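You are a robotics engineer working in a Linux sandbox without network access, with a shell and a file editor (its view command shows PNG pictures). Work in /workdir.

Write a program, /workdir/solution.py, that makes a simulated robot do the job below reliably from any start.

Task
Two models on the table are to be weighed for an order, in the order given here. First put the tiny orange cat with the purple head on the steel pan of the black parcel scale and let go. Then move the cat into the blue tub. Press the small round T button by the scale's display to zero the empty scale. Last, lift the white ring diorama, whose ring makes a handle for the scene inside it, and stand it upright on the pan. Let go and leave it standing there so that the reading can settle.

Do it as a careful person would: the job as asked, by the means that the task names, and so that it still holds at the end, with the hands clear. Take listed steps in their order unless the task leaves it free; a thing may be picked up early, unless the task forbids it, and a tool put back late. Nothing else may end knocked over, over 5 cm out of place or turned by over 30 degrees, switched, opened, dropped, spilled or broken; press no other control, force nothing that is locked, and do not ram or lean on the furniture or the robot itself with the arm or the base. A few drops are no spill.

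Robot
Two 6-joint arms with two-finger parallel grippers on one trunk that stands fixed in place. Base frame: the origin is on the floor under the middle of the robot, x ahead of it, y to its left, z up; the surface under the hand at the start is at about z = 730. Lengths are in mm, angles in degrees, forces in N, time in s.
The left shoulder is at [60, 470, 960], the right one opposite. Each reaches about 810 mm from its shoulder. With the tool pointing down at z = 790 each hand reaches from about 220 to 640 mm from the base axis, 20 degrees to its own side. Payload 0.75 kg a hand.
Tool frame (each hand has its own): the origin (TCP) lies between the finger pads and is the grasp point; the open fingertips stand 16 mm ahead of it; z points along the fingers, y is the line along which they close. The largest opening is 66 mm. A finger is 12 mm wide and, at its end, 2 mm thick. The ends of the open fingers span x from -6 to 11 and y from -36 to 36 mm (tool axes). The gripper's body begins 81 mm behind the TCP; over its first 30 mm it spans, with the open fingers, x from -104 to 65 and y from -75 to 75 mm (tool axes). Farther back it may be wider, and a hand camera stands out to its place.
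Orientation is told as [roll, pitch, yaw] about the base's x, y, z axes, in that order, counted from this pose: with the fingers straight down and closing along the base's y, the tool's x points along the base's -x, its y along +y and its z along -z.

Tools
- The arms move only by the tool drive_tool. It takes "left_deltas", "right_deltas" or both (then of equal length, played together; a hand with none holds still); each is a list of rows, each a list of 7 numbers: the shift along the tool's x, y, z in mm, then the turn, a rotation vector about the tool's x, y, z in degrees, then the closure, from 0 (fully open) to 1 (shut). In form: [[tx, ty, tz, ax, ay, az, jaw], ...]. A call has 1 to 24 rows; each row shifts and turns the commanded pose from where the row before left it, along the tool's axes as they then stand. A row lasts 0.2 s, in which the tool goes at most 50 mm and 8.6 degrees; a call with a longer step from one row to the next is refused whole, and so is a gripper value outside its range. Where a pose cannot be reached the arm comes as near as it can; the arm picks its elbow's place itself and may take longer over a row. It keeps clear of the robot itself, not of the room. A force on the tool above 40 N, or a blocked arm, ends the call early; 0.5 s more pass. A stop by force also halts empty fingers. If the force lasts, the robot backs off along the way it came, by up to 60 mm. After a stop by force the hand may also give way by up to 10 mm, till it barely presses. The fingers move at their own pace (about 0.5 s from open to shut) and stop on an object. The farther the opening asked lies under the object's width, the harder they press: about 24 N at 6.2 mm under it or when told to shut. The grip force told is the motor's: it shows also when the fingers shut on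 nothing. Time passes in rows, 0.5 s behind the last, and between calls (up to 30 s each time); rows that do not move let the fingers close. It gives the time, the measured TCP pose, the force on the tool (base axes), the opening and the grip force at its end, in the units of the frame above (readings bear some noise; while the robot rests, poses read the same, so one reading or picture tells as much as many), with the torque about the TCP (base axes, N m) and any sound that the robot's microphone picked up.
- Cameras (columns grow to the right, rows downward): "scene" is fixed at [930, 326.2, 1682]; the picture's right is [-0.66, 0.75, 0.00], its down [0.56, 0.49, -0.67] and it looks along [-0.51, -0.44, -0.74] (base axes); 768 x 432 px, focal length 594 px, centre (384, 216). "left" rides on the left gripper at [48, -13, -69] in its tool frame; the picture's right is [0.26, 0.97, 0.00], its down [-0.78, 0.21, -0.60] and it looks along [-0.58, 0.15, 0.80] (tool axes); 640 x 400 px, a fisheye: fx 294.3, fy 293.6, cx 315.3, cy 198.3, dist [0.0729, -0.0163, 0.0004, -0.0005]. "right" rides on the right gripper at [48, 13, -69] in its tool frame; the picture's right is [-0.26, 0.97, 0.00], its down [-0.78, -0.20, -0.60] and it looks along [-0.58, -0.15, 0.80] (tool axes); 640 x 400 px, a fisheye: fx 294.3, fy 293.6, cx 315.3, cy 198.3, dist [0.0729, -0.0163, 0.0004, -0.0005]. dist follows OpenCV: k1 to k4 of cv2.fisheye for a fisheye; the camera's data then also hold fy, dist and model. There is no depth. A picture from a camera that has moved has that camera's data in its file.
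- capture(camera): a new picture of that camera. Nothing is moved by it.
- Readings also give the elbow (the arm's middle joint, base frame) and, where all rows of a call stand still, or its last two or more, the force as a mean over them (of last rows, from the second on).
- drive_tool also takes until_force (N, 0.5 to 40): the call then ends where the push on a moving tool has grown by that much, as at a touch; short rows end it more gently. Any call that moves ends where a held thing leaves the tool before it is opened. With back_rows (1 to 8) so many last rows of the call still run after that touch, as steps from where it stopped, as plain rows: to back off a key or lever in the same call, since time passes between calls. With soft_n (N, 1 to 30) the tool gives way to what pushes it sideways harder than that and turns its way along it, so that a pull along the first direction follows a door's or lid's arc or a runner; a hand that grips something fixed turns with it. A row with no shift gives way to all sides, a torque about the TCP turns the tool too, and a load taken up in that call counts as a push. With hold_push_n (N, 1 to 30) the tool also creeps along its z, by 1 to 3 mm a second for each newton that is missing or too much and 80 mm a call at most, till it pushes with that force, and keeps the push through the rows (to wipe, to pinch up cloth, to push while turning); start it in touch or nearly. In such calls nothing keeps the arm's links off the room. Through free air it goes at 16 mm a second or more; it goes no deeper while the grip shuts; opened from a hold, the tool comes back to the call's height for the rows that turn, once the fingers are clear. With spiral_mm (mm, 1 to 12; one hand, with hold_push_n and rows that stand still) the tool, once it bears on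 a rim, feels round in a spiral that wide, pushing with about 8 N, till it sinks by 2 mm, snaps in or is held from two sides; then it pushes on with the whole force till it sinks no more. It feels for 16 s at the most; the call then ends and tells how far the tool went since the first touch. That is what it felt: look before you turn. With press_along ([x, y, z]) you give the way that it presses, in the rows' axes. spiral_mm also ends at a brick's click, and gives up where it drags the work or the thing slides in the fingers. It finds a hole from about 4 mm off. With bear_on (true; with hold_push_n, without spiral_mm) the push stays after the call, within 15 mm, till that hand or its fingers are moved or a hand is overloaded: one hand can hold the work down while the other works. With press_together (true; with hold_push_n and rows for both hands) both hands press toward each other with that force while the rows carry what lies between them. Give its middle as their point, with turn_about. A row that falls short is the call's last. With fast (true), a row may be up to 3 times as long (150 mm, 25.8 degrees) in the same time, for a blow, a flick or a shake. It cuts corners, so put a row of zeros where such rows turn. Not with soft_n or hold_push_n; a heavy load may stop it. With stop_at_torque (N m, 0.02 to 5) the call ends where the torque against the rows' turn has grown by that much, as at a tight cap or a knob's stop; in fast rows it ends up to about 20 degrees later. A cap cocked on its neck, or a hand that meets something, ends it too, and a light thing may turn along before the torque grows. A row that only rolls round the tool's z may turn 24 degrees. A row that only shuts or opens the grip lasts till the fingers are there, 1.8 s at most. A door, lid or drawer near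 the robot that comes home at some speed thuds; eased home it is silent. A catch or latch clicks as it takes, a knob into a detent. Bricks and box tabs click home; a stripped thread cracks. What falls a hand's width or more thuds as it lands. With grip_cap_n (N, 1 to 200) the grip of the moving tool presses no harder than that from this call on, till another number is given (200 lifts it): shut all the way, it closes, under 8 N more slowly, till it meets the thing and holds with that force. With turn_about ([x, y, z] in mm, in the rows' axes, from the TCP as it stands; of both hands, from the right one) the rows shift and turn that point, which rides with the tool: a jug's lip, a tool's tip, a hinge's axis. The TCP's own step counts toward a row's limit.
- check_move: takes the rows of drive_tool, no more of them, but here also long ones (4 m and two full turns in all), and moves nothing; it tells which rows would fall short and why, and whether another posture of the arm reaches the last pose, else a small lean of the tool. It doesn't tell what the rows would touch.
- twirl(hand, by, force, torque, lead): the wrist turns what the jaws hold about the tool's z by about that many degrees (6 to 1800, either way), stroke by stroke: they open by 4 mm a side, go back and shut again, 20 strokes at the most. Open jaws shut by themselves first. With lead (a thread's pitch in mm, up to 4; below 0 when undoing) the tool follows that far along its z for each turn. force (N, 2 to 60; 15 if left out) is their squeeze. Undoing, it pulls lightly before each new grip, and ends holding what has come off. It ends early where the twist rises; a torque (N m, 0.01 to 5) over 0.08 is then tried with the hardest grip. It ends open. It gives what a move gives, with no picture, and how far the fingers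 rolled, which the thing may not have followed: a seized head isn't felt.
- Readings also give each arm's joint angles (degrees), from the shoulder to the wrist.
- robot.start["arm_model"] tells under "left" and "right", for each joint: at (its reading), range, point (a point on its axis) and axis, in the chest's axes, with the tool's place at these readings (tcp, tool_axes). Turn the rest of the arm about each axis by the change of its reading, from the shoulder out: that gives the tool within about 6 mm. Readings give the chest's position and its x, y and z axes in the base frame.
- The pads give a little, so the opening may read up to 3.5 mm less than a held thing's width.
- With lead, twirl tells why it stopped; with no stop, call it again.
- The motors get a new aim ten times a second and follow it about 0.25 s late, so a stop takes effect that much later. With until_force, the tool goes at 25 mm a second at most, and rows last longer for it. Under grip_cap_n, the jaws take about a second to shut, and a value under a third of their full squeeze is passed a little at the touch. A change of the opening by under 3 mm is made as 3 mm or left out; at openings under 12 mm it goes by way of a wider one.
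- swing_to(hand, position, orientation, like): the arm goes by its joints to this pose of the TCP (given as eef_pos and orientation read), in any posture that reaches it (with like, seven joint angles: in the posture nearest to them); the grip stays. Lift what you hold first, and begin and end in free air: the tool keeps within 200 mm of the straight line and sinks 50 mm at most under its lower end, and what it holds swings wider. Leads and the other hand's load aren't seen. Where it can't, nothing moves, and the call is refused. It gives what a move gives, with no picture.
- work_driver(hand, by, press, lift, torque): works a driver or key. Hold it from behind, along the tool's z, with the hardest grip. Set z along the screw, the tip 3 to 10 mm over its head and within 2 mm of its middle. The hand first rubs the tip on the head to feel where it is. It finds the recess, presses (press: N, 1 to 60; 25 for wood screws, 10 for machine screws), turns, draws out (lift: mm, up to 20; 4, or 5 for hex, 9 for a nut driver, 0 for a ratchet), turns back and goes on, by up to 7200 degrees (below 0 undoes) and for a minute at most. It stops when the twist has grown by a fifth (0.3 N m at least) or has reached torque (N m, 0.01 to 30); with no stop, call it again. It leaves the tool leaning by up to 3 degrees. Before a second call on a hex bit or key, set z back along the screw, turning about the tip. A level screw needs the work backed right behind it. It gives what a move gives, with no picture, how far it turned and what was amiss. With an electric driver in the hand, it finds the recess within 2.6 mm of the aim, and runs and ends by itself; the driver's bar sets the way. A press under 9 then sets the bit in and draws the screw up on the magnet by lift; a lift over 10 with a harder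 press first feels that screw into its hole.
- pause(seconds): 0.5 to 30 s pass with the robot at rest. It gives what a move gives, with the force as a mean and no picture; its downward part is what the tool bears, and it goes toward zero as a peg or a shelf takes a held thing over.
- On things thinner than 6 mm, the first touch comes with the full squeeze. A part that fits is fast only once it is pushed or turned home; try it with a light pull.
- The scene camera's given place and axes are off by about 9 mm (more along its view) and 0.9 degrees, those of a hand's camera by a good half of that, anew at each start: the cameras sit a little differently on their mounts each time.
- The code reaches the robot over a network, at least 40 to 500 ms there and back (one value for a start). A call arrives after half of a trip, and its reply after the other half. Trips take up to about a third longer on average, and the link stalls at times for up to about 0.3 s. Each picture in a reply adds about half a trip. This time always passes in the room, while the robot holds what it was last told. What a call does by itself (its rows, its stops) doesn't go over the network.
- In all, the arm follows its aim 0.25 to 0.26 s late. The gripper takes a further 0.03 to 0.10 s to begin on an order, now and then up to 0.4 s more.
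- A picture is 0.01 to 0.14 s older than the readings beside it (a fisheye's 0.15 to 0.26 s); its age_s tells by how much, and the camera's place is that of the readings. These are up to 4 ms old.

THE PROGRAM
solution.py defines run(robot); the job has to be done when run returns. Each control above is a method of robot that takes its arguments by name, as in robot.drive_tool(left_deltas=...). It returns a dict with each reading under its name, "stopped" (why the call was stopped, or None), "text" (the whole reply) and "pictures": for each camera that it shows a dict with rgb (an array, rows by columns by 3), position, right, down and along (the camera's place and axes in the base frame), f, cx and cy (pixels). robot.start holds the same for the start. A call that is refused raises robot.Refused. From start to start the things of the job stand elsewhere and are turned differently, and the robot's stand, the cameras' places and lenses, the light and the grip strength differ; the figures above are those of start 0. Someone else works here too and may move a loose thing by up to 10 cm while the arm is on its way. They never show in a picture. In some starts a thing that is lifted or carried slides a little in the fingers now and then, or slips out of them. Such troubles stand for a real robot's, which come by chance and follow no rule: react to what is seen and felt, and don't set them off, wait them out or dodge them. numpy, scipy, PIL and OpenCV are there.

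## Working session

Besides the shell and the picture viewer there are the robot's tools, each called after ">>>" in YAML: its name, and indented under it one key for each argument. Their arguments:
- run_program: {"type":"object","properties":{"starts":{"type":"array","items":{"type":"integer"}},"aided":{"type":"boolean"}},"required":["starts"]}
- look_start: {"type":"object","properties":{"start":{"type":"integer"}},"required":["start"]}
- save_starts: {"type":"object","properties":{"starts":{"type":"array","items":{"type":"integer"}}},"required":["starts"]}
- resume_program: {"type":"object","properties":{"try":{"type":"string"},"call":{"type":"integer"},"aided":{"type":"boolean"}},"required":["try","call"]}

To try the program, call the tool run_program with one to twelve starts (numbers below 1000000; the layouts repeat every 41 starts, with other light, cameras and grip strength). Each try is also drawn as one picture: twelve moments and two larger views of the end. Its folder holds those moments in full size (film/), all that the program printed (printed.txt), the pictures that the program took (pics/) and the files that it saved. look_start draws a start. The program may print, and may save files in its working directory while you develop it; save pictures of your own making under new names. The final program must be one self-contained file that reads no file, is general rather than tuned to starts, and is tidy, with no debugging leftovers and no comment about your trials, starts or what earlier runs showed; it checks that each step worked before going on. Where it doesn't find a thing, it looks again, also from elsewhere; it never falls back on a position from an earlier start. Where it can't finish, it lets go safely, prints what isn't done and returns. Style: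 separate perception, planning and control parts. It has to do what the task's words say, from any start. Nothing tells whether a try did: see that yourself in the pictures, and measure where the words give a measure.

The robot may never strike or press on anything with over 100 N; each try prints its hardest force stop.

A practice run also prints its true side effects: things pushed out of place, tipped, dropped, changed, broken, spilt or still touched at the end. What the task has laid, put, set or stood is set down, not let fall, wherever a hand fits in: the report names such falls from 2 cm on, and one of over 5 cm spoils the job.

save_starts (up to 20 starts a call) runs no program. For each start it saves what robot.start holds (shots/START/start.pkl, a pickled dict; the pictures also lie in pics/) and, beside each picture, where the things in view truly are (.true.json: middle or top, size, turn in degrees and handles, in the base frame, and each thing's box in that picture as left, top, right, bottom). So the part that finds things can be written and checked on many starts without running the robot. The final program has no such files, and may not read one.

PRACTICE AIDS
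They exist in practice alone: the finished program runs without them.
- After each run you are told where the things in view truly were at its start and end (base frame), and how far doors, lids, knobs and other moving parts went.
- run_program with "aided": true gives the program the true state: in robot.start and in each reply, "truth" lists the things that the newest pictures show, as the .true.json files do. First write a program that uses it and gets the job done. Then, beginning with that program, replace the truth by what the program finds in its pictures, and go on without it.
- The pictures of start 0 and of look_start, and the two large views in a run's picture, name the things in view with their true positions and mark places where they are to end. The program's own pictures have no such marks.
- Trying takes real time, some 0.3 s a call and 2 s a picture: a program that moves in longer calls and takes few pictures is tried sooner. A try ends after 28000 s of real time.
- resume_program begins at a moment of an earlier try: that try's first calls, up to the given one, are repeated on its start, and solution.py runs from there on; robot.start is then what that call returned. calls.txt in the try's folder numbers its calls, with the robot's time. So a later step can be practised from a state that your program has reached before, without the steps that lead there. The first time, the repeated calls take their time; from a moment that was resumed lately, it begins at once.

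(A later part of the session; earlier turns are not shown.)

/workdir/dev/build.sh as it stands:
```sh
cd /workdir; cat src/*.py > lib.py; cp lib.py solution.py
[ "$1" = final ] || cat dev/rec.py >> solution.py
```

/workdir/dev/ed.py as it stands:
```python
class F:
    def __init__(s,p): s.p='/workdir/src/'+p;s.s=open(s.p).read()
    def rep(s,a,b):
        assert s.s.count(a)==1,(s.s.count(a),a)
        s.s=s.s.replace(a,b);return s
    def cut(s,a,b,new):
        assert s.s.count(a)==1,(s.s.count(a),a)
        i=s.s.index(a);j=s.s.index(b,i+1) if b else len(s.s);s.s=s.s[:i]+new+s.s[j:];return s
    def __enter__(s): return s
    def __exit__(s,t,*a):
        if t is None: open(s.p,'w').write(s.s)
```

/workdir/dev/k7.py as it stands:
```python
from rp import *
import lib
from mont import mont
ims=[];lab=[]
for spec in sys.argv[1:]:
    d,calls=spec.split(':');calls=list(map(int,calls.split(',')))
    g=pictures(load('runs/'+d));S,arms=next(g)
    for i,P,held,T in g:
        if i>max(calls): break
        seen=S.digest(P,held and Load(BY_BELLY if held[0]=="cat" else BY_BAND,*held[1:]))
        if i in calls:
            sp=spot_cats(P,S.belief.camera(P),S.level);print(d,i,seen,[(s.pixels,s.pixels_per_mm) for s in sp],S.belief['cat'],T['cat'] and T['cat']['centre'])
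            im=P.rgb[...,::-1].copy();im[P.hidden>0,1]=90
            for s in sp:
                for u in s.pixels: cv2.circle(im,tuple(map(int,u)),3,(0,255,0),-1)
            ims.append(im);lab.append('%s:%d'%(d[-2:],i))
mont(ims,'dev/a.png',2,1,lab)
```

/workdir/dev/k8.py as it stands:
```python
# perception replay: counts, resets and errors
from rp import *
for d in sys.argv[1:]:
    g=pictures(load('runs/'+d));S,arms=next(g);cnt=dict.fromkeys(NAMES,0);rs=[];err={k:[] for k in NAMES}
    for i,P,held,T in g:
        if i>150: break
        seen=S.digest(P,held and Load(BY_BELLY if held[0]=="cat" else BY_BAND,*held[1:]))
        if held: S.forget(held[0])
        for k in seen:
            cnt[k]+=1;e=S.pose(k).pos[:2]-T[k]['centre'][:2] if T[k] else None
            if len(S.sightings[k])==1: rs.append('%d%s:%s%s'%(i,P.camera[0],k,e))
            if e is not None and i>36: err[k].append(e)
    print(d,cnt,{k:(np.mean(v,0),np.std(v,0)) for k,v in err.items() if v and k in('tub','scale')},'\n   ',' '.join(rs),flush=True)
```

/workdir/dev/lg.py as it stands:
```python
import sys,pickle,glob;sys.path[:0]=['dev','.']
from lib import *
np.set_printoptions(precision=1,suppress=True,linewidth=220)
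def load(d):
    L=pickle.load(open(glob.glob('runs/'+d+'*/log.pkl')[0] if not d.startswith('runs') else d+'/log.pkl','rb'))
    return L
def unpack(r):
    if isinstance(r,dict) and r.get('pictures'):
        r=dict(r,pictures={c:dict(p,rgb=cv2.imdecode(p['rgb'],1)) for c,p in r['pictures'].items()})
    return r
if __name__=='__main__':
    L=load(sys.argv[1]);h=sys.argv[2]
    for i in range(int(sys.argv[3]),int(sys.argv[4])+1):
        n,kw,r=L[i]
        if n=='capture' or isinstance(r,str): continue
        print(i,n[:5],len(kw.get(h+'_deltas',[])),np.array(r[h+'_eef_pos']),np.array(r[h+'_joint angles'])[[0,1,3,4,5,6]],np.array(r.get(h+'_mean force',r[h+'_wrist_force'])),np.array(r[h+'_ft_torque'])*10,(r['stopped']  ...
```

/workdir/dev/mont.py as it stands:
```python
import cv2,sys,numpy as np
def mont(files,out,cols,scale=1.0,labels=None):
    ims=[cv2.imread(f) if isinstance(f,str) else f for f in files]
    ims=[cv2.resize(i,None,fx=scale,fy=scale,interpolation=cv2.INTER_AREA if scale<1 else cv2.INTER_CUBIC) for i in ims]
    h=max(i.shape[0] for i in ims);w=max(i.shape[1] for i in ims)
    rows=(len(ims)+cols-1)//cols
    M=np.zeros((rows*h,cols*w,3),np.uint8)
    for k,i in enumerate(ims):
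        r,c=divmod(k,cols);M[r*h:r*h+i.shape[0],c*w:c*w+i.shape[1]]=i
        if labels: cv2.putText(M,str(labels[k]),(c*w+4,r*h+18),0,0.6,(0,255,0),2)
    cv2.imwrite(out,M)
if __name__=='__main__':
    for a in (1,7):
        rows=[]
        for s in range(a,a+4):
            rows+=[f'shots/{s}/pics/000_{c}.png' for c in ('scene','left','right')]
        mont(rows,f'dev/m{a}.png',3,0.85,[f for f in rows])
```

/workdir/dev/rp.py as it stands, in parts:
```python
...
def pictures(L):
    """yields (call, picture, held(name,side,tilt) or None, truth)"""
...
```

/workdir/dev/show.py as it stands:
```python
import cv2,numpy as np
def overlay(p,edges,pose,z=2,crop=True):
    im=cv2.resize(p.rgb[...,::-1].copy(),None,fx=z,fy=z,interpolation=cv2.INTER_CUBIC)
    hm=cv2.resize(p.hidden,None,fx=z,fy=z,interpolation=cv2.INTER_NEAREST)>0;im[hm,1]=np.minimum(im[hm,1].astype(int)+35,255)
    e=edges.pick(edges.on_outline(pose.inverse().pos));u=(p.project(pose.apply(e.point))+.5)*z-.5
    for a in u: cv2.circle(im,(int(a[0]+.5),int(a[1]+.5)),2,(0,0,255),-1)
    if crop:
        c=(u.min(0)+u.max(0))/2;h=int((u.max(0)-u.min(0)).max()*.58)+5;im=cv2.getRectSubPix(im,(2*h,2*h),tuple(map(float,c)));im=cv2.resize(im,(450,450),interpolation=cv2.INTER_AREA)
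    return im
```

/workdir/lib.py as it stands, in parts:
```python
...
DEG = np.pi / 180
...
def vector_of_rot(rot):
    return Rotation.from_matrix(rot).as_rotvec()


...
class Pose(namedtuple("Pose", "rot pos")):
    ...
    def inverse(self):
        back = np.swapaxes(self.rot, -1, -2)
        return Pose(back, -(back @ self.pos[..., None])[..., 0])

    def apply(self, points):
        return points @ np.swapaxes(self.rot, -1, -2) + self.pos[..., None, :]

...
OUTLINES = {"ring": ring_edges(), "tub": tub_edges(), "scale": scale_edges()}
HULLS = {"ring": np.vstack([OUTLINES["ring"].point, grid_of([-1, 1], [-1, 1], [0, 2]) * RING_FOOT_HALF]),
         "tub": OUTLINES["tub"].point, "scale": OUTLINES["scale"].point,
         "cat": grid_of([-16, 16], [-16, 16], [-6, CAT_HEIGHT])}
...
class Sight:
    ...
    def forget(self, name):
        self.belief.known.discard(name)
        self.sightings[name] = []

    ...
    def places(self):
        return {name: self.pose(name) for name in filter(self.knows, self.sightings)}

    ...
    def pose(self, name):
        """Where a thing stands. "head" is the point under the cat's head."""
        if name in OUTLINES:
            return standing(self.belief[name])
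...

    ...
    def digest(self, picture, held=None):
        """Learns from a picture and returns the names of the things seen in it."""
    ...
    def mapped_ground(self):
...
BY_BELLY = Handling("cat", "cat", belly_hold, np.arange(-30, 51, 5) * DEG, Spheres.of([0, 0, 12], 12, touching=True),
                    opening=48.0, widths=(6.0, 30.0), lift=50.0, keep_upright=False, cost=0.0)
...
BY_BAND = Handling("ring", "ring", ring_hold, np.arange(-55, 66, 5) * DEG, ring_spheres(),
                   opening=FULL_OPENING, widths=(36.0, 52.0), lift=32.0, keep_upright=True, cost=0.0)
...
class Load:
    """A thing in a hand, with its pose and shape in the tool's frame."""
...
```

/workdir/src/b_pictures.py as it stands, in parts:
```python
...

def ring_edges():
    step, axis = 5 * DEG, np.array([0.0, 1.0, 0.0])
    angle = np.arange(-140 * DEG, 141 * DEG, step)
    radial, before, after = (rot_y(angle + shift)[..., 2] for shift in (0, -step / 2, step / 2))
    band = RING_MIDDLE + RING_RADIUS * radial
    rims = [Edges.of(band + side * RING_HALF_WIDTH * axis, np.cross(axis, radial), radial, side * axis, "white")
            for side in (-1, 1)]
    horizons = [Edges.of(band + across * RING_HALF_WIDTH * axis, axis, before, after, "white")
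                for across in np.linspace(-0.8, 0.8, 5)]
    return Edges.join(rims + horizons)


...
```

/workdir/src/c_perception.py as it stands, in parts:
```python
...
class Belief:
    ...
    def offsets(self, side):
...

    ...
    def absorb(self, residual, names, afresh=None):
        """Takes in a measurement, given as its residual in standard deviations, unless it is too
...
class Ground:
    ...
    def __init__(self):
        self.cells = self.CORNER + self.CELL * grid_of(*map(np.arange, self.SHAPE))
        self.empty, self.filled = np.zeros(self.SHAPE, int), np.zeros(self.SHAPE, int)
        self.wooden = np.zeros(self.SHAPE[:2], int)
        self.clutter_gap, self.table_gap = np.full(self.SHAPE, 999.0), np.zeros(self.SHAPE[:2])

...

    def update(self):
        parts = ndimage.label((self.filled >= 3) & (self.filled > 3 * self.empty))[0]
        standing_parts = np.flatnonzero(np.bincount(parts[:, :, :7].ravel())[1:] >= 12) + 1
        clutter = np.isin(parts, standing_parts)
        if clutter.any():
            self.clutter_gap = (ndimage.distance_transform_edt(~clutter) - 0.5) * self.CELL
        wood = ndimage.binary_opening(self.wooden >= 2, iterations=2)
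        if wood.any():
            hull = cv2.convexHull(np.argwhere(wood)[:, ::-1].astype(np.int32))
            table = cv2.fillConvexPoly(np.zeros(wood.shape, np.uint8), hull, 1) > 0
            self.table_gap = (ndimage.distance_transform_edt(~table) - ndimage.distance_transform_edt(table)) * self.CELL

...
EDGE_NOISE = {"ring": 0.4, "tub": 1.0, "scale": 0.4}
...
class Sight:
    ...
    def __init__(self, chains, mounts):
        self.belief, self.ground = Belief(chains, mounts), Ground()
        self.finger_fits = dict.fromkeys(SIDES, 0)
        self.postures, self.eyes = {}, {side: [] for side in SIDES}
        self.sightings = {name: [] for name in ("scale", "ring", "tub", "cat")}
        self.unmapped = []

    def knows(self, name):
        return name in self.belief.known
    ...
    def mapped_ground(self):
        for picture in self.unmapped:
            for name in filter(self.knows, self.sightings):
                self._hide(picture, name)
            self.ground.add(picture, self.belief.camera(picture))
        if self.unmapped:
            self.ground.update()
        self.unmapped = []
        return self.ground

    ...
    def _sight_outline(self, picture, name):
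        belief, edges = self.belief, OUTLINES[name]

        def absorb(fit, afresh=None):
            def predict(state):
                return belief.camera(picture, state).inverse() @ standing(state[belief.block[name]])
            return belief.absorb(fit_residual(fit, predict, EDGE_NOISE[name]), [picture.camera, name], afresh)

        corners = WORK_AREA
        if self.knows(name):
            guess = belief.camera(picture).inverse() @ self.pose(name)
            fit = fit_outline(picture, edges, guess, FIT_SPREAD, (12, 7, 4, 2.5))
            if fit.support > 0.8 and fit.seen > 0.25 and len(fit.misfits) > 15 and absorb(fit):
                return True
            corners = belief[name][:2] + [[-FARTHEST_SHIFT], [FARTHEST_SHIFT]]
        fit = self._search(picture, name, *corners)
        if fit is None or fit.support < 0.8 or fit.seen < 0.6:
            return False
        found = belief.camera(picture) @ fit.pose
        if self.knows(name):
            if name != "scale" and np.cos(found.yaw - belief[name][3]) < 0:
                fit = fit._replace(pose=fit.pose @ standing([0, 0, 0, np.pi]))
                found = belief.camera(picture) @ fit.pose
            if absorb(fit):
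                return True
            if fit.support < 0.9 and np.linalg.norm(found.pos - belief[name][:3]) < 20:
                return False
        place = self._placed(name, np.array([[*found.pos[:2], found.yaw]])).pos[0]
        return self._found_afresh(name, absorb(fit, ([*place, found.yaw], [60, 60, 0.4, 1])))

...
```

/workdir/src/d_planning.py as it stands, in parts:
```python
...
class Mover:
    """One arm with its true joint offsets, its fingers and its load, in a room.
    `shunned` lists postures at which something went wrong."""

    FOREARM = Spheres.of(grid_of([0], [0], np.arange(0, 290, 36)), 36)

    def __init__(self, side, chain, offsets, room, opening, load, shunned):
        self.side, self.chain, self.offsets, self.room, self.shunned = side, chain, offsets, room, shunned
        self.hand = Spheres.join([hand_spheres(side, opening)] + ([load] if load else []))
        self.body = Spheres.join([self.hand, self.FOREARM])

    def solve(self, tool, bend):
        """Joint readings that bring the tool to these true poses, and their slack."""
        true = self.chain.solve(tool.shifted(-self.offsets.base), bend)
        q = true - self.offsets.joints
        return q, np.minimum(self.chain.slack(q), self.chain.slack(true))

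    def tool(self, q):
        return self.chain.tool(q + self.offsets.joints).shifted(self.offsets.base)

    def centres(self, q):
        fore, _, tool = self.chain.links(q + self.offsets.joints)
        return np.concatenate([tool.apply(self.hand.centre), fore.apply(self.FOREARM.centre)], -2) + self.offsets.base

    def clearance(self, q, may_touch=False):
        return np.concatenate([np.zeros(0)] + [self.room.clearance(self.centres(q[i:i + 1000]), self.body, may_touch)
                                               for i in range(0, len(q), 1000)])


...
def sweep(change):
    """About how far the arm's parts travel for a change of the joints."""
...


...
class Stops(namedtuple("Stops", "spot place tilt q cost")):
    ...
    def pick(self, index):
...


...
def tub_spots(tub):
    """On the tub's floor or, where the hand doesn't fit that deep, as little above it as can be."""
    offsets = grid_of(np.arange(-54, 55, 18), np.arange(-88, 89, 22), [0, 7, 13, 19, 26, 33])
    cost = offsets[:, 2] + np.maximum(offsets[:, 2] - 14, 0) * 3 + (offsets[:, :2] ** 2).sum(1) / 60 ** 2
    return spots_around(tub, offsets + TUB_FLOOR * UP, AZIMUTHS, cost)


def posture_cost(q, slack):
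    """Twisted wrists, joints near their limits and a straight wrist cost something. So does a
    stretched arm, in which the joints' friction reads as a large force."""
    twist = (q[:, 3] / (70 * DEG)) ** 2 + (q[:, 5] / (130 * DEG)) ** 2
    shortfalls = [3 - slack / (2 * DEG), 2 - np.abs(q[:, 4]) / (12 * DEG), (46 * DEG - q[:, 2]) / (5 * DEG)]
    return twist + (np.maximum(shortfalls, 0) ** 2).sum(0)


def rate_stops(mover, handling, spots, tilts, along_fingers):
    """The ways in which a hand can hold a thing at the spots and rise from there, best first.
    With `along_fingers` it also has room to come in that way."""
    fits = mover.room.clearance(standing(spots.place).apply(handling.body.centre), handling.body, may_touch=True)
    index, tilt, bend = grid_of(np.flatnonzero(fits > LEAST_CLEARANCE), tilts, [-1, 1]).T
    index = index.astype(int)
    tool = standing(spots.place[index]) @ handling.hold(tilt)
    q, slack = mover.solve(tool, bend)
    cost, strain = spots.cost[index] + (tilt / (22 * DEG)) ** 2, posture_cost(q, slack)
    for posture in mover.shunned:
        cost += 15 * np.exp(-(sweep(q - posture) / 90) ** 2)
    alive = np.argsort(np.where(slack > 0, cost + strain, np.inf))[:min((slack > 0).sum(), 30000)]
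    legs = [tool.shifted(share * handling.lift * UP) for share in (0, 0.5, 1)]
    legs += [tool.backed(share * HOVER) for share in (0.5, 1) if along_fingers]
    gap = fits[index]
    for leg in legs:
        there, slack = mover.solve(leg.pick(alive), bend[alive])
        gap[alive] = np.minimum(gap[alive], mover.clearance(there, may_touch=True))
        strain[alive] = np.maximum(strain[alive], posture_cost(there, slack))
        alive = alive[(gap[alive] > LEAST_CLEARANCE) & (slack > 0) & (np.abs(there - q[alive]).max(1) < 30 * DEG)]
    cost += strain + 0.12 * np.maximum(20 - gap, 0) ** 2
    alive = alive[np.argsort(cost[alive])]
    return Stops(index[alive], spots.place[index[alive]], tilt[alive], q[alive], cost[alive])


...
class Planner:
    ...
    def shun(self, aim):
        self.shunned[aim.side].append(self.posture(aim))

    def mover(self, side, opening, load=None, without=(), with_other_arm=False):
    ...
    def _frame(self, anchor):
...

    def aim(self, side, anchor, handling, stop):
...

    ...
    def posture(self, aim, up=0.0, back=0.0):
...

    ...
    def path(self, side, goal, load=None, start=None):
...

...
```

```bash
cd /workdir && export OMP_NUM_THREADS=1 && cat > dev/k9.py <<'E'
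# replay perception up to a call, with the map built when the run built it; draw the map
from rp import *
import pickle,re
def upto(d,call):
    g=pictures(load('runs/'+d));S,arms=next(g)
    plans={int(m[1]) for m in re.finditer(r'\[(\d+) t\d+\] (pick_up|set_down|press)',open('runs/'+d+'/notes.txt').read())}
    was=None
    for i,P,held,T in g:
        if i>call: break
        if was and not held: S.forget(was[0])
        was=held
        S.digest(P,held and Load(BY_BELLY if held[0]=="cat" else BY_BAND,*held[1:]))
        if plans and i>=min(plans): S.mapped_ground()
    return S,arms
def draw(S):
    G=S.mapped_ground();c=G.clutter_gap<0;h=np.where(c.any(2),c.shape[2]-np.argmax(c[:,:,::-1],2),0)
    im=cv2.applyColorMap((h*7).astype(np.uint8),cv2.COLORMAP_JET);im[h==0]=255;im[(h==0)&(G.table_gap>0)]=200
    im=cv2.resize(im,None,fx=5,fy=5,interpolation=cv2.INTER_NEAREST)
    for k,p in S.places().items():
        for a in p.apply(HULLS[k]): u=((a-G.CORNER)/G.CELL+.5)*5;cv2.circle(im,(int(u[1]),int(u[0])),1,(0,0,0),-1)
    return im
if __name__=='__main__':
    d,c=sys.argv[1].split(':');S,arms=upto(d,int(c));pickle.dump((S,{h:(a.chain,a.q,a.opening) for h,a in arms.items()}),open('dev/S.pkl','wb'));cv2.imwrite('dev/a.png',draw(S))
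E
python3 dev/k9.py 011_start35:214; grep "digest" runs/011_start35/notes.txt | head -16 | cut -c1-140 | sed 's/  */ /g'
```

```text
[0 t0] digest scene ff0 scale*[ 372. -184.] tub*[ 678. -240.] 
[0 t0] digest left ff1 scale[ 379. -176.] ring*[404. -25.] tub[ 685. -235.] cat*[285. 251.] 
[0 t0] digest right ff0 scale[ 373. -174.] tub[ 680. -235.] 
[6 t21] digest right ff0 scale[ 2.1 -2.9] ring[ 3.3 -1.8] tub[ 2.9 -5.6] 
[9 t31] digest right ff0 
[11 t37] digest right ff0 scale[ 1.2 -4.3] tub[ 1.8 -6.8] 
[15 t53] digest right ff0 scale[ 0.6 -4.3] ring[ 1.8 -3.5] tub[ 1.8 -7.4] 
[19 t66] digest right ff0 scale[ 0.4 -4.1] ring[ 2.1 -3.2] tub[ 1. -6.8] 
[23 t80] digest right ff0 scale[ 0.5 -4.2] ring[ 1.8 -3.6] tub[ 1.3 -6.8] 
[27 t94] digest right ff0 scale[ 371. -174.] ring[ 1.9 -3.1] tub[ 0.9 -6.5] 
[31 t110] digest right ff0 ring[ 1.9 -2.9] tub[ 1.1 -6.5] cat[ 1.1 -7. ] 
[35 t128] digest left ff2 ring[0.2 0.2] tub[-0.2 -2.8] 
[38 t136] digest left ff2 ring[ 2.3 -0.3] tub[ 0.9 -4.3] 
[41 t147] digest left ff3 ring[5.1 0.1] tub[ 2.6 -5.7] cat[ 7.2 -3.2] 
[44 t158] digest left ff3 ring*[-26.4 -6.3] tub[ 2.8 -6.3] cat[ 6.8 -5.1] 
[48 t174] digest left ff3 cat[ 7. -4.1] 
```

View /workdir/dev/a.png

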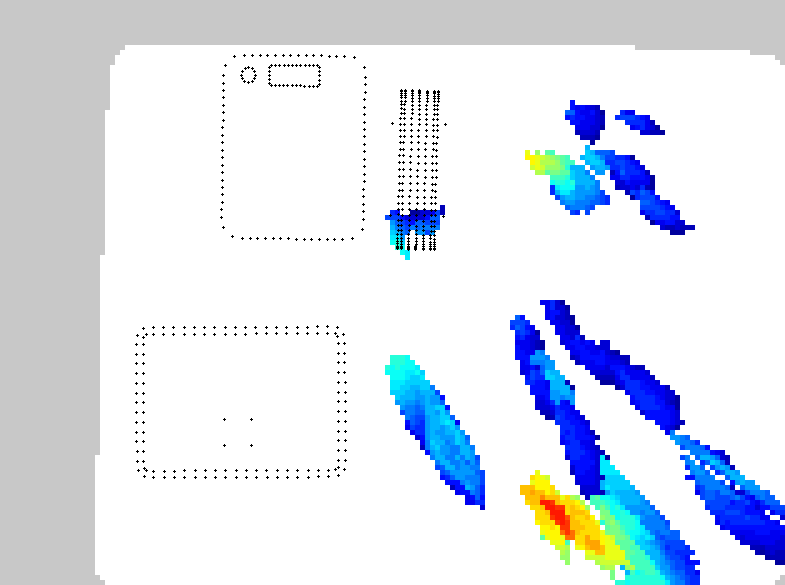

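```bash
cd /workdir && export OMP_NUM_THREADS=1 && for s in 1 5 10 11 14 19 21 30 31 33 35 58; do echo -n "$s: "; grep digest runs/011_start$s/notes.txt | grep -v "^\[0 " | grep -o "^\[[0-9]*\|\(ring\|scale\|tub\)\*\[[^]]*\]" | grep -B1 "\*" | grep -v "^--" | tr '\n' ' ' | sed 's/  */ /g'; echo -n " | ff: "; grep -o "digest \(left\|right\) ff[0-9]" runs/011_start$s/notes.txt | sort | uniq -c | awk '{printf "%s%s:%s ",substr($3,1,1),substr($4,3),$1}'; echo; done
cat > dev/k10.py <<'E'
from rp import *
import lib
from show import overlay
from mont import mont
ims=[];lab=[]
for spec in sys.argv[2:]:
    d,calls=spec.split(':');calls=list(map(int,calls.split(',')));name=sys.argv[1]
    g=pictures(load('runs/'+d));S,arms=next(g)
    for i,P,held,T in g:
        if i>max(calls): break
        fits=[];f0=lib.fit_outline;hid=[]
        def spy(p,e,*a):
            r=f0(p,e,*a)
            if e is OUTLINES[name]: fits.append((r,a[0]));hid.append(p.hidden.copy())
            return r
        lib.fit_outline=spy
        seen=S.digest(P,held and Load(BY_BELLY if held[0]=="cat" else BY_BAND,*held[1:]));lib.fit_outline=f0
        if i in calls and fits:
            P.hidden=hid[0]
            ims.append(overlay(P,OUTLINES[name],fits[0][1],3));lab.append('%s:%d guess'%(d[-2:],i))
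            f=(fits[0] if len(fits)==1 else max(fits[1:],key=lambda f:(f[0].support-.5)*f[0].seen))[0]
            print(d,i,P.camera,seen,['%.2f/%.2f'%(a.support,a.seen) for a,_ in fits],(fits[0][1].inverse()@f.pose).pos,np.degrees(vector_of_rot((fits[0][1].inverse()@f.pose).rot)),'dist %.0f'%np.linalg.norm(f.pose.pos))
            ims.append(overlay(P,OUTLINES[name],f.pose,3));lab.append('fit')
mont(ims,'dev/a.png',4,0.8,lab)
E
python3 dev/k10.py ring 011_start35:44 009_start4:29 010_start2:15,27
```

```text
1: [163 ring*[2.4 2.3]  | ff: l1:3 l2:1 l3:2 r0:1 r1:2 r2:5 r3:23 
5: [211 ring*[-2. 0.3] [247 ring*[ 0.2 -1. ]  | ff: l0:1 l1:2 l2:3 l3:25 r0:2 r1:6 r2:1 r3:19 
10: [175 ring*[-5. -2.9] [230 ring*[-2.3 -2.5]  | ff: l1:1 l2:2 l3:4 r0:6 r1:3 r2:1 r3:38 
11: [236 ring*[0.7 4.3]  | ff: l1:5 l2:1 l3:14 r0:1 r1:2 r2:11 r3:24 
14: [10 scale*[-9.1 -1.6] ring*[-11.4 1.4] [204 ring*[-7.7 -0.2]  | ff: l1:4 l2:1 l3:9 r0:2 r1:4 r2:1 r3:28 
19: [171 ring*[ 2.9 -4.6]  | ff: l1:1 l2:2 l3:3 r0:1 r1:2 r2:4 r3:28 
21: [166 ring*[-2.1 -6.1] [198 ring*[-1. -4.1] [239 ring*[-0.2 -5.4]  | ff: l1:8 l2:1 l3:10 r0:2 r1:4 r2:2 r3:30 
30: [280 ring*[3.9 7. ]  | ff: l1:1 l2:2 l3:18 r0:1 r1:5 r2:1 r3:37 
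31: [194 ring*[-1.1 -6.8]  | ff: l1:6 l2:1 l3:20 r0:2 r1:7 r2:1 r3:12 
33: [204 ring*[ 1.8 -2.6]  | ff: l1:5 l2:1 l3:7 r0:2 r1:1 r2:5 r3:29 
35: [44 ring*[-26.4 -6.3] [214 ring*[4.4 2.8] [217 ring*[5. 3.1] [225 ring*[4.8 3. ] [232 ring*[4.3 3. ] [234 ring*[4.2 2.9] [236 ring*[4.1 2.9] [238 ring*[4.1 2.9] [241 ring*[4.2 2.9] [243 ring*[4.3 3. ] [245 ring*[4.2 3. ] [247 ring*[4.2 3. ] [249 ring*[4.2 3. ] [251 ring*[4.2 2.9]  | ff: l1:1 l2:2 l3:11 r0:11 r1:1 r2:1 r3:38 
58: [197 ring*[-5.7 -8.8] [231 ring*[-7.9 -5.1]  | ff: l1:1 l2:4 l3:10 r0:3 r1:4 r2:1 r3:37 
011_start35 44 left ['ring', 'tub', 'cat'] ['0.91/1.00', '0.82/1.00', '0.91/1.00', '0.54/1.00', '0.87/1.00'] [-28.6  -7.8   7.3] [-0.1 -0.7  2.4] dist 490
009_start4 29 left ['scale', 'ring', 'tub'] ['0.78/1.00', '0.84/1.00', '0.64/1.00', '0.84/1.08', '0.84/1.00'] [-23.4   0.9  -2.7] [ 0.5 -0.5 -0.9] dist 556
010_start2 15 right ['scale', 'ring'] ['0.93/1.00', '0.94/1.00', '0.87/1.00', '0.22/1.00', '0.37/1.00'] [-11.   -2.1   4.8] [-0.5 -0.3  2. ] dist 424
010_start2 27 left ['ring', 'tub'] ['0.75/1.00', '0.72/1.00', '0.87/1.00', '0.85/1.00', '0.30/1.00'] [19.  -8.4 -3.1] [-2.3 -0.7 -3.2] dist 558
```

View /workdir/dev/a.png

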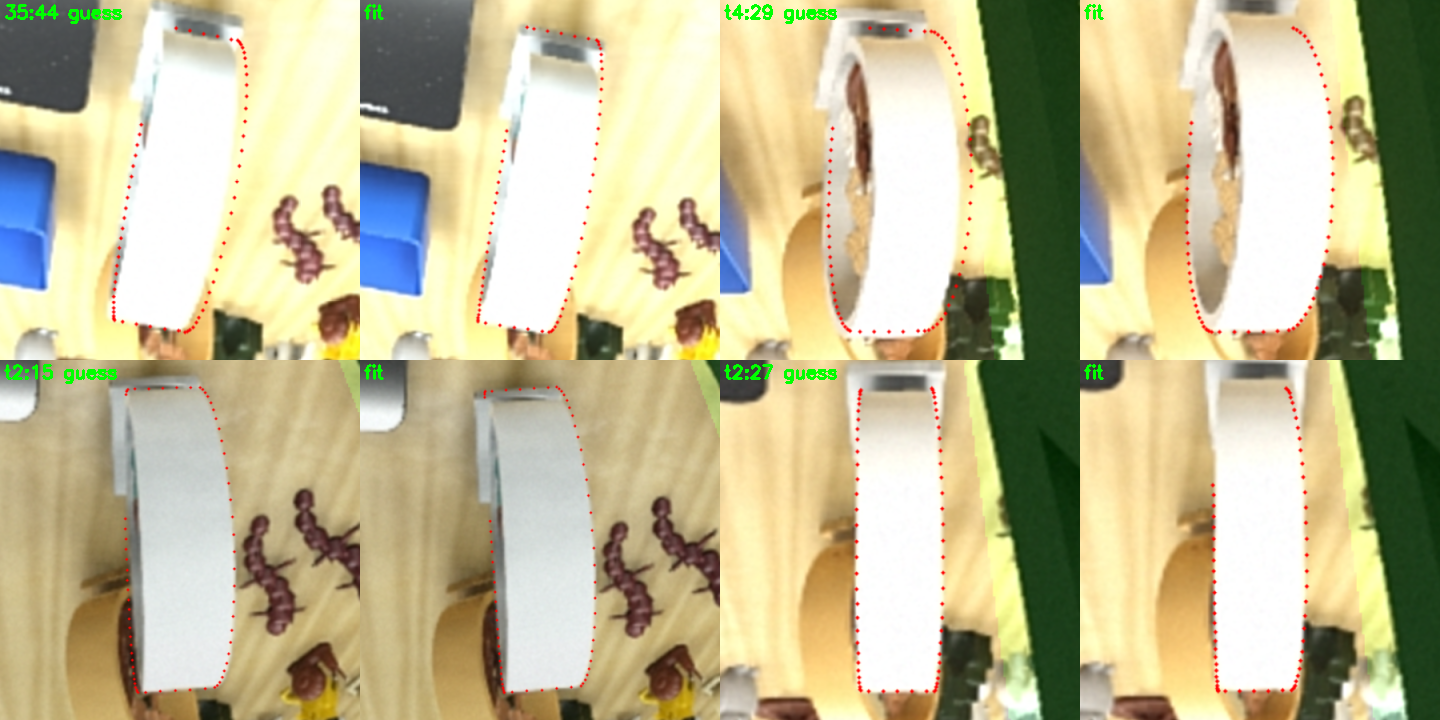

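```bash
cd /workdir && grep -v "feel\|\] path" runs/011_start11/notes.txt | awk -F'[[ ]' '$2>=72 && $2<=96' | grep -v "setback in" | cut -c1-135| sed 's/  */ /g'; grep -B3 STOPPED runs/011_start11/notes.txt | cut -c1-110 | sed 's/  */ /g'
```

```text
[72 t194] digest left ff3 scale[-5.3 0.8] 
[73 t198] follow left pace 10 err [-0.2 1.3 -2.2] F [ 2. -1. 5.] elbow 45 w 21.6 
[81 t208] lower 12 steps, at -17.6 of first, 15.5 over last 
[82 t212] grip left 48 -> 47.5 
[83 t216] follow left pace 10 err [ 3.2 -0.7 5.3] F [ 11. -26. -9.] elbow 45 w 47.5 
[84 t216] digest left ff3 scale[-5.4 0.7] tub[-4.7 1.6] 
[87 t229] follow left pace 45 err [-1.5 -1.3 -1.3] F [14. -2. 3.] elbow 110 w 47.5 
[87 t229] grip right 66 -> 66.0 
[87 t229] view right [ 392.2 -126.5 768. ] -> [ 44.1 53.8 50.5 0.3 72.8 119.5] (0.9s)
[89 t240] follow right pace 45 err [-0.1 -2. -5. ] F [-10. -11. 1.] elbow 50 w 66.0 
[90 t240] digest right ff2 scale[-5.3 0.8] 
[91 t240] digest scene ff0 ring[-5. 2.2] tub[-4.7 1.7] 
[91 t240] grip right 66 -> 66.0 
[91 t240] view right [ 392.2 -126.5 768. ] -> [ 74.6 46.9 85.5 -48. 62.5 127.7] (0.5s)
[92 t247] follow right pace 45 err [ -2.1 -2. -10.8] F [ 4. 17. -7.] elbow 85 w 66.0 
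[93 t247] digest right ff2 scale[-6.3 1. ] tub[-5.6 1.5] 
[94 t247] digest scene ff0 scale[-6.3 1. ] ring[-5.5 2.5] tub[-5.6 1.6] cat*[-5.1 3.8] 
[94 t247] grip right 66 -> 66.0 
[94 t247] view right [ 366.9 -206.2 768. ] -> [ 71.8 21.9 115.9 -46. 48.3 119.7] (0.5s)
[95 t253] follow right pace 45 err [ 0.4 -0.3 -1.1] F [ 4. 14. -6.] elbow 116 w 66.0 
[96 t253] digest right ff2 tub[-5.5 1.5] cat[-7.4 1.5] 
[96 t253] pick_up cat right pos [ 367.5 -206. 768. ] az/tilt [40. 0.] q [41.6 42. 95.7 -2.3 41.1 2.3] (4.8s)
[140 t360] digest right ff3 tub[-4.9 0.8] 
[141 t364] follow right pace 26 err [ 0.9 -0.5 0.8] F [-28. -11. 1.] elbow 26 w 12.7 
[142 t364] digest right ff3 tub[-5.2 0.9] 
[143 t366] STOPPED stopped in row 4 (right hand): the force on the tool passed its limit at 40 N (the readings
--
[172 t423] grip right 66 -> 65.7 
[172 t423] view right [ 666.9 -278.5 754. ] -> [ 17.9 59. 42.7 -10.4 59.7 -154.6] (0.3s)
[172 t423] path right 2 (0.0s)
[173 t425] STOPPED stopped in row 4 (right hand): the force on the tool passed its limit at 40 N (the readings
--
[173 t425] grip right 66 -> 65.7 
[173 t425] view right [ 666.9 -278.5 754. ] -> [ 20.7 59.7 43.6 -10.7 53.6 -158.4] (0.1s)
[173 t425] path right 2 (0.0s)
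[175 t427] STOPPED stopped in row 3 (right hand): the force on the tool passed its limit at 40 N (the readings
```

```bash
cd /workdir && export OMP_NUM_THREADS=1 && python3 dev/k7.py 011_start11:84,90,93,96; python3 dev/lg.py runs/011_start11 left 80 87 | cut -c1-120; grep -v "feel\|\] path" runs/011_start11/notes.txt | awk -F'[[ ]' '$2>=132 && $2<=180' | grep "set_down\|pick_up\|follow\|lower\|cat" | cut -c1-125| sed 's/  */ /g'
```

```text
011_start11 84 ['scale', 'tub'] [] [338.  132.6 736.2 334.1 129.9 760.1] [393.0, -127.0, 768.0]
011_start11 90 ['scale'] [] [338.1 132.6 736.2 334.1 130.  760.1] [393.0, -127.0, 768.0]
011_start11 93 ['scale', 'tub'] [] [337.6 132.9 736.2 333.6 130.3 760.1] [372.0, -210.0, 768.0]
011_start11 96 ['tub', 'cat'] [(array([[357.6, 121.6],
       [359.4, 148.5]]), np.float64(1.4196006823521972))] [ 364.6 -208.5  757.   361.5 -211.1  779.6] [372.0, -210.0, 768.0]
80 drive 3 [ 392.1 -121.9  770.9] [ 64.8  60.2  56.1 -29.9  29.4  46.9] [-6.8 15.8 10.2] [3.3 1.6 2. ] 
81 drive 2 [ 391.9 -122.   770.9] [ 64.8  60.2  56.1 -29.7  29.4  46.7] [-7.9 19.6  7. ] [-3.4 -1.5 -1.6] 
82 drive 7 [ 392.  -122.5  771.2] [ 64.8  60.2  56.1 -29.8  29.4  46.9] [ 1.9 -3.7  0.1] [-0.6  0.5  0. ] 
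83 drive 15 [ 394.7 -123.2  826.3] [ 64.7  54.5  56.6 -26.6  33.3  42.7] [ 11.5 -26.5  -8.9] [-3.1 -1.5 -1.8] 
85 drive 24 [ 489.9  209.8 1016.3] [ 35.   11.5  88.  -11.9  54.8  21.8] [ 15.9 -11.5   1.6] [-1.  -2.6 -1. ] 
86 drive 24 [ 338.3  449.9 1028.8] [  4.7 -24.5 121.3  -0.9  68.3   4.8] [13.5 -2.7  3.7] [ 0.2 -3.9  0.1] 
87 drive 1 [ 338.3  449.9 1028.8] [  4.7 -24.5 121.3  -0.9  68.3   4.8] [13.7 -2.4  3.8] [ 0.6 -4.1  0.1] 
[132 t339] digest right ff3 scale[-5.9 0.4] cat[-7.9 1.6] 
[133 t341] follow right pace 10 err [ 0.3 0.1 -0.1] F [4. 5. 5.] elbow 62 w 48.1 
[134 t343] follow right pace 10 err [0.5 0.9 0.8] F [3. 4. 5.] elbow 62 w 48.1 
[136 t350] follow right pace 10 err [ 0.8 -0.4 0.3] F [-2. -4. -9.] elbow 61 w 13.5 
[136 t350] set_down right pos [ 669.4 -277.9 786.5] az/tilt [-20. 20.] q [ 22.4 74.5 29. -17.3 60.8 48.6] nodes 3 (0.3
[137 t355] follow right pace 26 err [-1.4 1.2 0.3] F [-16. -10. 1.] elbow 46 w 12.7 
[139 t360] follow right pace 26 err [-0.2 -0.2 -0.4] F [-29. -15. -4.] elbow 31 w 12.7 
[141 t364] follow right pace 26 err [ 0.9 -0.5 0.8] F [-28. -11. 1.] elbow 26 w 12.7 
[143 t366] setback in follow stopped in row 4 (right hand): the force on the tool passed its limit at 40 N (the readings are 
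[143 t366] set_down right pos [ 669. -277.7 786.5] az/tilt [-20. 20.] q [ 22.7 74.1 29.6 162.5 -63. -131.1] nodes 
[146 t374] follow right pace 26 err [-1.4 0.4 0.6] F [-15. -6. 3.] elbow 32 w 12.7 
[149 t382] follow right pace 26 err [-0.3 0.6 -5.1] F [ 5. -1. -4.] elbow 30 w 12.6 
[153 t391] follow right pace 26 err [-2.7 0.6 0.2] F [-29. -13. 2.] elbow 29 w 12.6 
[157 t399] follow right pace 26 err [3.1 0.4 1.4] F [-4. -2. 2.] elbow 27 w 12.6 
[159 t401] follow right pace 10 err [-3.9 0. -3.9] F [24. 8. -5.] elbow 28 w 12.6 
[160 t403] follow right pace 10 err [ 0.3 -0.9 2.1] F [-5. -2. -9.] elbow 28 w 12.6 
[161 t406] follow right pace 10 err [-0.6 -1.6 -0.4] F [9. 3. 4.] elbow 29 w 12.6 
[168 t415] lower 8 steps, at -20.5 of first, 0.6 over last 
[170 t421] follow right pace 10 err [ 2.3 0.4 -2.5] F [-4. -2. -9.] elbow 27 w 47.6 
[173 t425] setback in follow stopped in row 4 (right hand): the force on the tool passed its limit at 40 N (the readings are 
[175 t427] setback in follow stopped in row 3 (right hand): the force on the tool passed its limit at 40 N (the readings are 
[179 t441] follow right pace 45 err [-2.3 -0.2 -1.6] F [11. 5. -7.] elbow 49 w 65.7 
[180 t441] digest right ff3 tub[0.8 8. ] cat*[ 7.3 13.9] 
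```

View /workdir/dev/a.png

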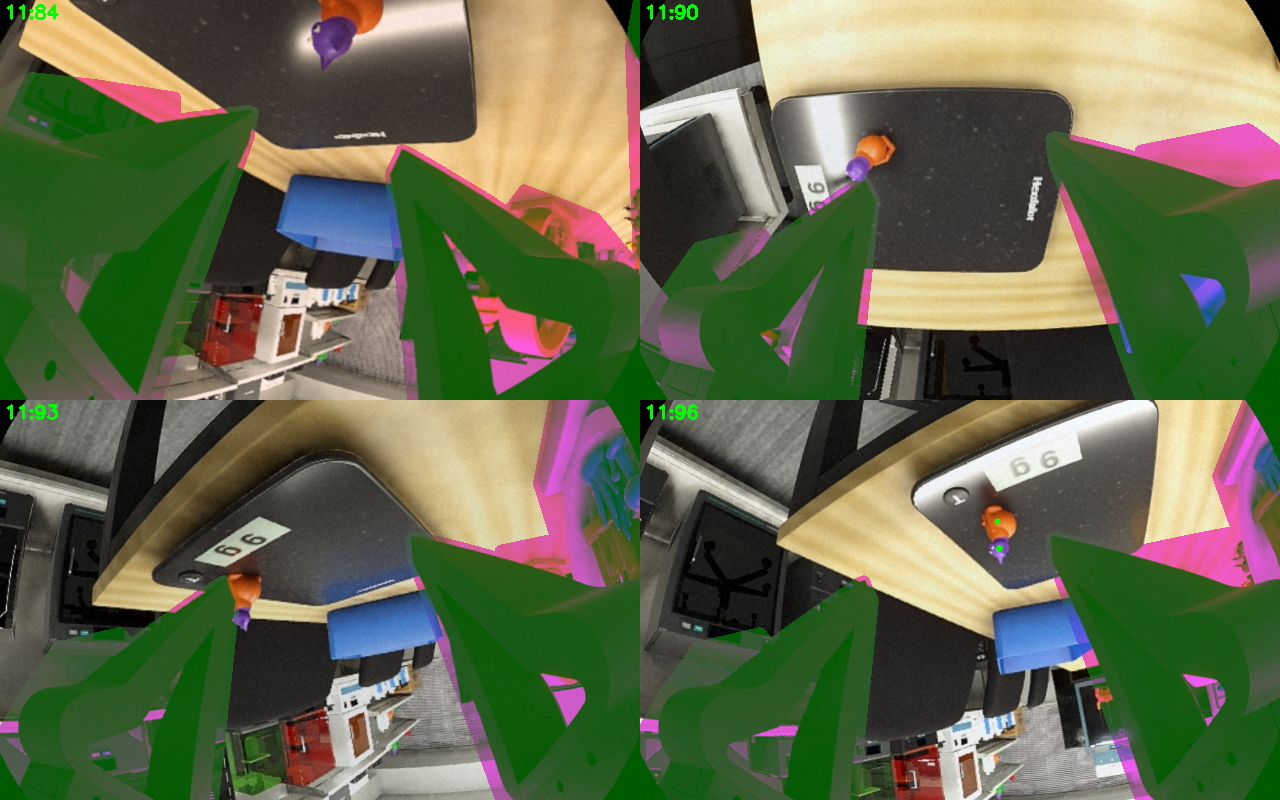

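```bash
cd /workdir && export OMP_NUM_THREADS=1 && python3 - <<'E'
import sys;sys.path[:0]=['dev']
from ed import F
with F('b_pictures.py') as f:
    f.rep('''def ring_edges():
''','''def ring_edges():
    """The band's lower part is left out where it would be seen against the white foot."""
''')
    f.rep('''before, after, "white")
                for across in''','''before, after, "white")
                .pick(np.abs(angle) < 105 * DEG) for across in''')
with F('c_perception.py') as f:
    f.rep('''        def absorb(fit, afresh=None):''','''        def absorb(fit, afresh=None, doubt=1):''')
    f.rep("EDGE_NOISE[name]), [picture.camera, name], afresh)","doubt * EDGE_NOISE[name]), [picture.camera, name], afresh)")
    f.rep('''            if absorb(fit):
                return True
            if fit.support < 0.9''','''            if absorb(fit) or absorb(fit, doubt=3):
                return True
            if fit.support < 0.9''')
    f.rep('''        self.wooden = np.zeros(self.SHAPE[:2], int)
''','''        self.wooden, self.vacant = np.zeros(self.SHAPE[:2], int), np.zeros(self.SHAPE, bool)
''')
    f.rep('''    def update(self):
        parts = ndimage.label((self.filled >= 3) & (self.filled > 3 * self.empty))[0]''','''    def vacate(self, pose, half):
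        """Notes that no clutter can be in the box (half its width and length, its height) that a known thing fills."""
        inside = (np.abs(pose.inverse().apply(self.cells)) < half).all(1).reshape(self.SHAPE)
        self.vacant |= inside
        return (self.clutter_gap[inside] < 0).any()

    def update(self):
        parts = ndimage.label((self.filled >= 3) & (self.filled > 3 * self.empty) & ~self.vacant)[0]''')
    f.rep('''        if self.unmapped:
            self.ground.update()
        self.unmapped = []
''','''        outdated = bool(self.unmapped)
        for name, pose in self.places().items():
            if self.sightings[name] and not np.allclose(self.vacated.get(name, 0), pose.pos, atol=3):
                outdated |= self.ground.vacate(pose, np.abs(HULLS[name]).max(0) + 4)
                self.vacated[name] = pose.pos
        if outdated:
            self.ground.update()
        self.unmapped = []
''')
    f.rep('''        self.unmapped = []

    def knows''','''        self.unmapped, self.vacated = [], {}

    def knows''')
    f.rep('''        if clutter.any():
            self.clutter_gap = (ndimage.distance_transform_edt(~clutter) - 0.5) * self.CELL
''','''        self.clutter_gap = (ndimage.distance_transform_edt(~clutter) - 0.5) * self.CELL if clutter.any() else 999.0 + clutter
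''')
with F('d_planning.py') as f:
    f.rep("cost = offsets[:, 2] + np.maximum(offsets[:, 2] - 14, 0) * 3 +","cost = 0.9 * offsets[:, 2] + 3 * np.maximum(offsets[:, 2] - 19, 0) +")
    f.rep('''    shortfalls = [3 - slack / (2 * DEG), 2 - np.abs(q[:, 4]) / (12 * DEG), (46 * DEG - q[:, 2]) / (5 * DEG)]
''','''    shortfalls = [3 - slack / (2 * DEG), 2 - np.abs(q[:, 4]) / (12 * DEG),
                  (46 * DEG - q[:, 2]) / (5 * DEG), (35 * DEG - q[:, 2]) / (1.5 * DEG)]
''')
    f.rep('''    for posture in mover.shunned:
        cost += 15 * np.exp(-(sweep(q - posture) / 90) ** 2)
''','''    for bad in mover.shunned:
        cost += 15 * np.exp(-((tool.pos - bad.pos) ** 2).sum(1) / 50 ** 2 - ((tool.rot - bad.rot) ** 2).sum((1, 2)) / 0.3)
''')
    f.rep("`shunned` lists postures at which","`shunned` lists the tool's poses at which")
    f.rep("self.shunned[aim.side].append(self.posture(aim))","self.shunned[aim.side].append(self._frame(aim.anchor) @ aim.tool)")
E
sh dev/build.sh; sed -i 's/if i>150: break/if i>int(__import__("os").environ.get("N",150)): break/; s/if len(S.sightings\[k\])==1:/if len(S.sightings[k])==1 and k!="cat" and i:/; s/if v and k in(.tub.,.scale.)/if v and k!="cat"/; s/(np.mean(v,0),np.std(v,0))/np.mean(v,0)/' dev/k8.py
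(N=70 python3 dev/k8.py 010_start7 010_start33 010_start13 011_start{1,5,10,11,14,19} & N=70 python3 dev/k8.py 009_start4 010_start2 010_start26 011_start{21,30,31,33,35,58}; wait) | sed "s/array//g; s/  */ /g; s/'//g" | paste - -
```

```text
009_start4 {scale: 11, ring: 15, tub: 22, cat: 13} {scale: ([-1. , -2.8]), ring: ([-2.3, -2.3]), tub: ([-1.3, -0.8])} 	 
010_start7 {scale: 12, ring: 19, tub: 19, cat: 15} {scale: ([4.6, 6.3]), ring: ([1.2, 6.7]), tub: ([5.2, 9.8])} 	 12r:tub[2. 7.6]
010_start2 {scale: 15, ring: 22, tub: 23, cat: 8} {scale: ([ 0.2, -0.2]), ring: ([ 1.2, -1.9]), tub: ([-0.8, -2.3])} 	 
010_start33 {scale: 10, ring: 17, tub: 16, cat: 13} {scale: ([-3.7, -1. ]), ring: ([-2.8, -0.6]), tub: ([-3.3, -1.5])} 	 
010_start13 {scale: 10, ring: 12, tub: 16, cat: 12} {scale: ([ 0.8, -2.6]), ring: ([-0.8, -2.7]), tub: ([ 2.3, -0.8])} 	 
010_start26 {scale: 9, ring: 14, tub: 14, cat: 11} {scale: ([1.2, 3. ]), ring: ([-2.9, 4.3]), tub: ([1.5, 5.5])} 	 7r:scale[-0.1 2.5]
011_start1 {scale: 15, ring: 11, tub: 13, cat: 15} {scale: ([0.5, 2. ]), ring: ([-2.3, 3.6]), tub: ([2.5, 5.3])} 	 
011_start21 {scale: 9, ring: 18, tub: 20, cat: 12} {scale: ([ 2. , -3.4]), ring: ([ 2.3, -2.8]), tub: ([ 2.7, -2.9])} 	 
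011_start5 {scale: 15, ring: 19, tub: 23, cat: 21} {scale: ([-1. , -2.6]), ring: ([-3.5, -1.2]), tub: ([-0.3, 0.5])} 	 
011_start30 {scale: 8, ring: 12, tub: 16, cat: 13} {scale: ([4.3, 3.8]), ring: ([4.1, 3.8]), tub: ([4.4, 2.6])} 	 
011_start10 {scale: 17, ring: 12, tub: 16, cat: 15} {scale: ([-3.3, -1. ]), ring: ([-5.6, -0.2]), tub: ([-2.4, 0.3])} 	 10r:ring[-5.6 -8.3]
011_start31 {scale: 16, ring: 18, tub: 19, cat: 12} {scale: ([2.2, 2.3]), ring: ([1.2, 2.3]), tub: ([2.8, 3. ])} 	 
011_start33 {scale: 14, ring: 11, tub: 14, cat: 9} {scale: ([-2.5, -0.3]), ring: ([-2.1, -1.3]), tub: ([-2.2, -1.5])} 	 
011_start11 {scale: 16, ring: 13, tub: 25, cat: 14} {scale: ([-4.7, 0.4]), ring: ([-4.6, 1.9]), tub: ([-4.3, 0.7])} 	 
011_start35 {scale: 11, ring: 10, tub: 17, cat: 10} {scale: ([ 2.6, -1.4]), ring: ([ 3.5, -0.9]), tub: ([ 2.2, -5.4])} 	 
011_start14 {scale: 5, ring: 6, tub: 14, cat: 12} {scale: ([-6. , 1.7]), ring: ([-6.8, 2.3]), tub: ([-4.3, 0.1])} 	 10r:scale[-9.1 -1.4] 10r:ring[-11.6 1.5]
011_start58 {scale: 11, ring: 11, tub: 12, cat: 14} {ring: ([-3.3, -3.6]), tub: ([-4.7, -7.4])} 	 
011_start19 {scale: 15, ring: 13, tub: 15, cat: 12} {scale: ([ 1.8, -3.2]), ring: ([ 0.2, -2.5]), tub: ([ 2.5, -1.4])} 	 
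```

```bash
cd /workdir && ls && wc -l src/*.py && cat dev/build.sh
```

```text
dev
lib.py
pics
runs
shots
solution.py
src
start0
  183 src/a_geometry.py
  308 src/b_pictures.py
  427 src/c_perception.py
  557 src/d_planning.py
  139 src/e_control.py
  312 src/f_job.py
 1926 total
cd /workdir; cat src/*.py > lib.py; cp lib.py solution.py
[ "$1" = final ] || cat dev/rec.py >> solution.py
```

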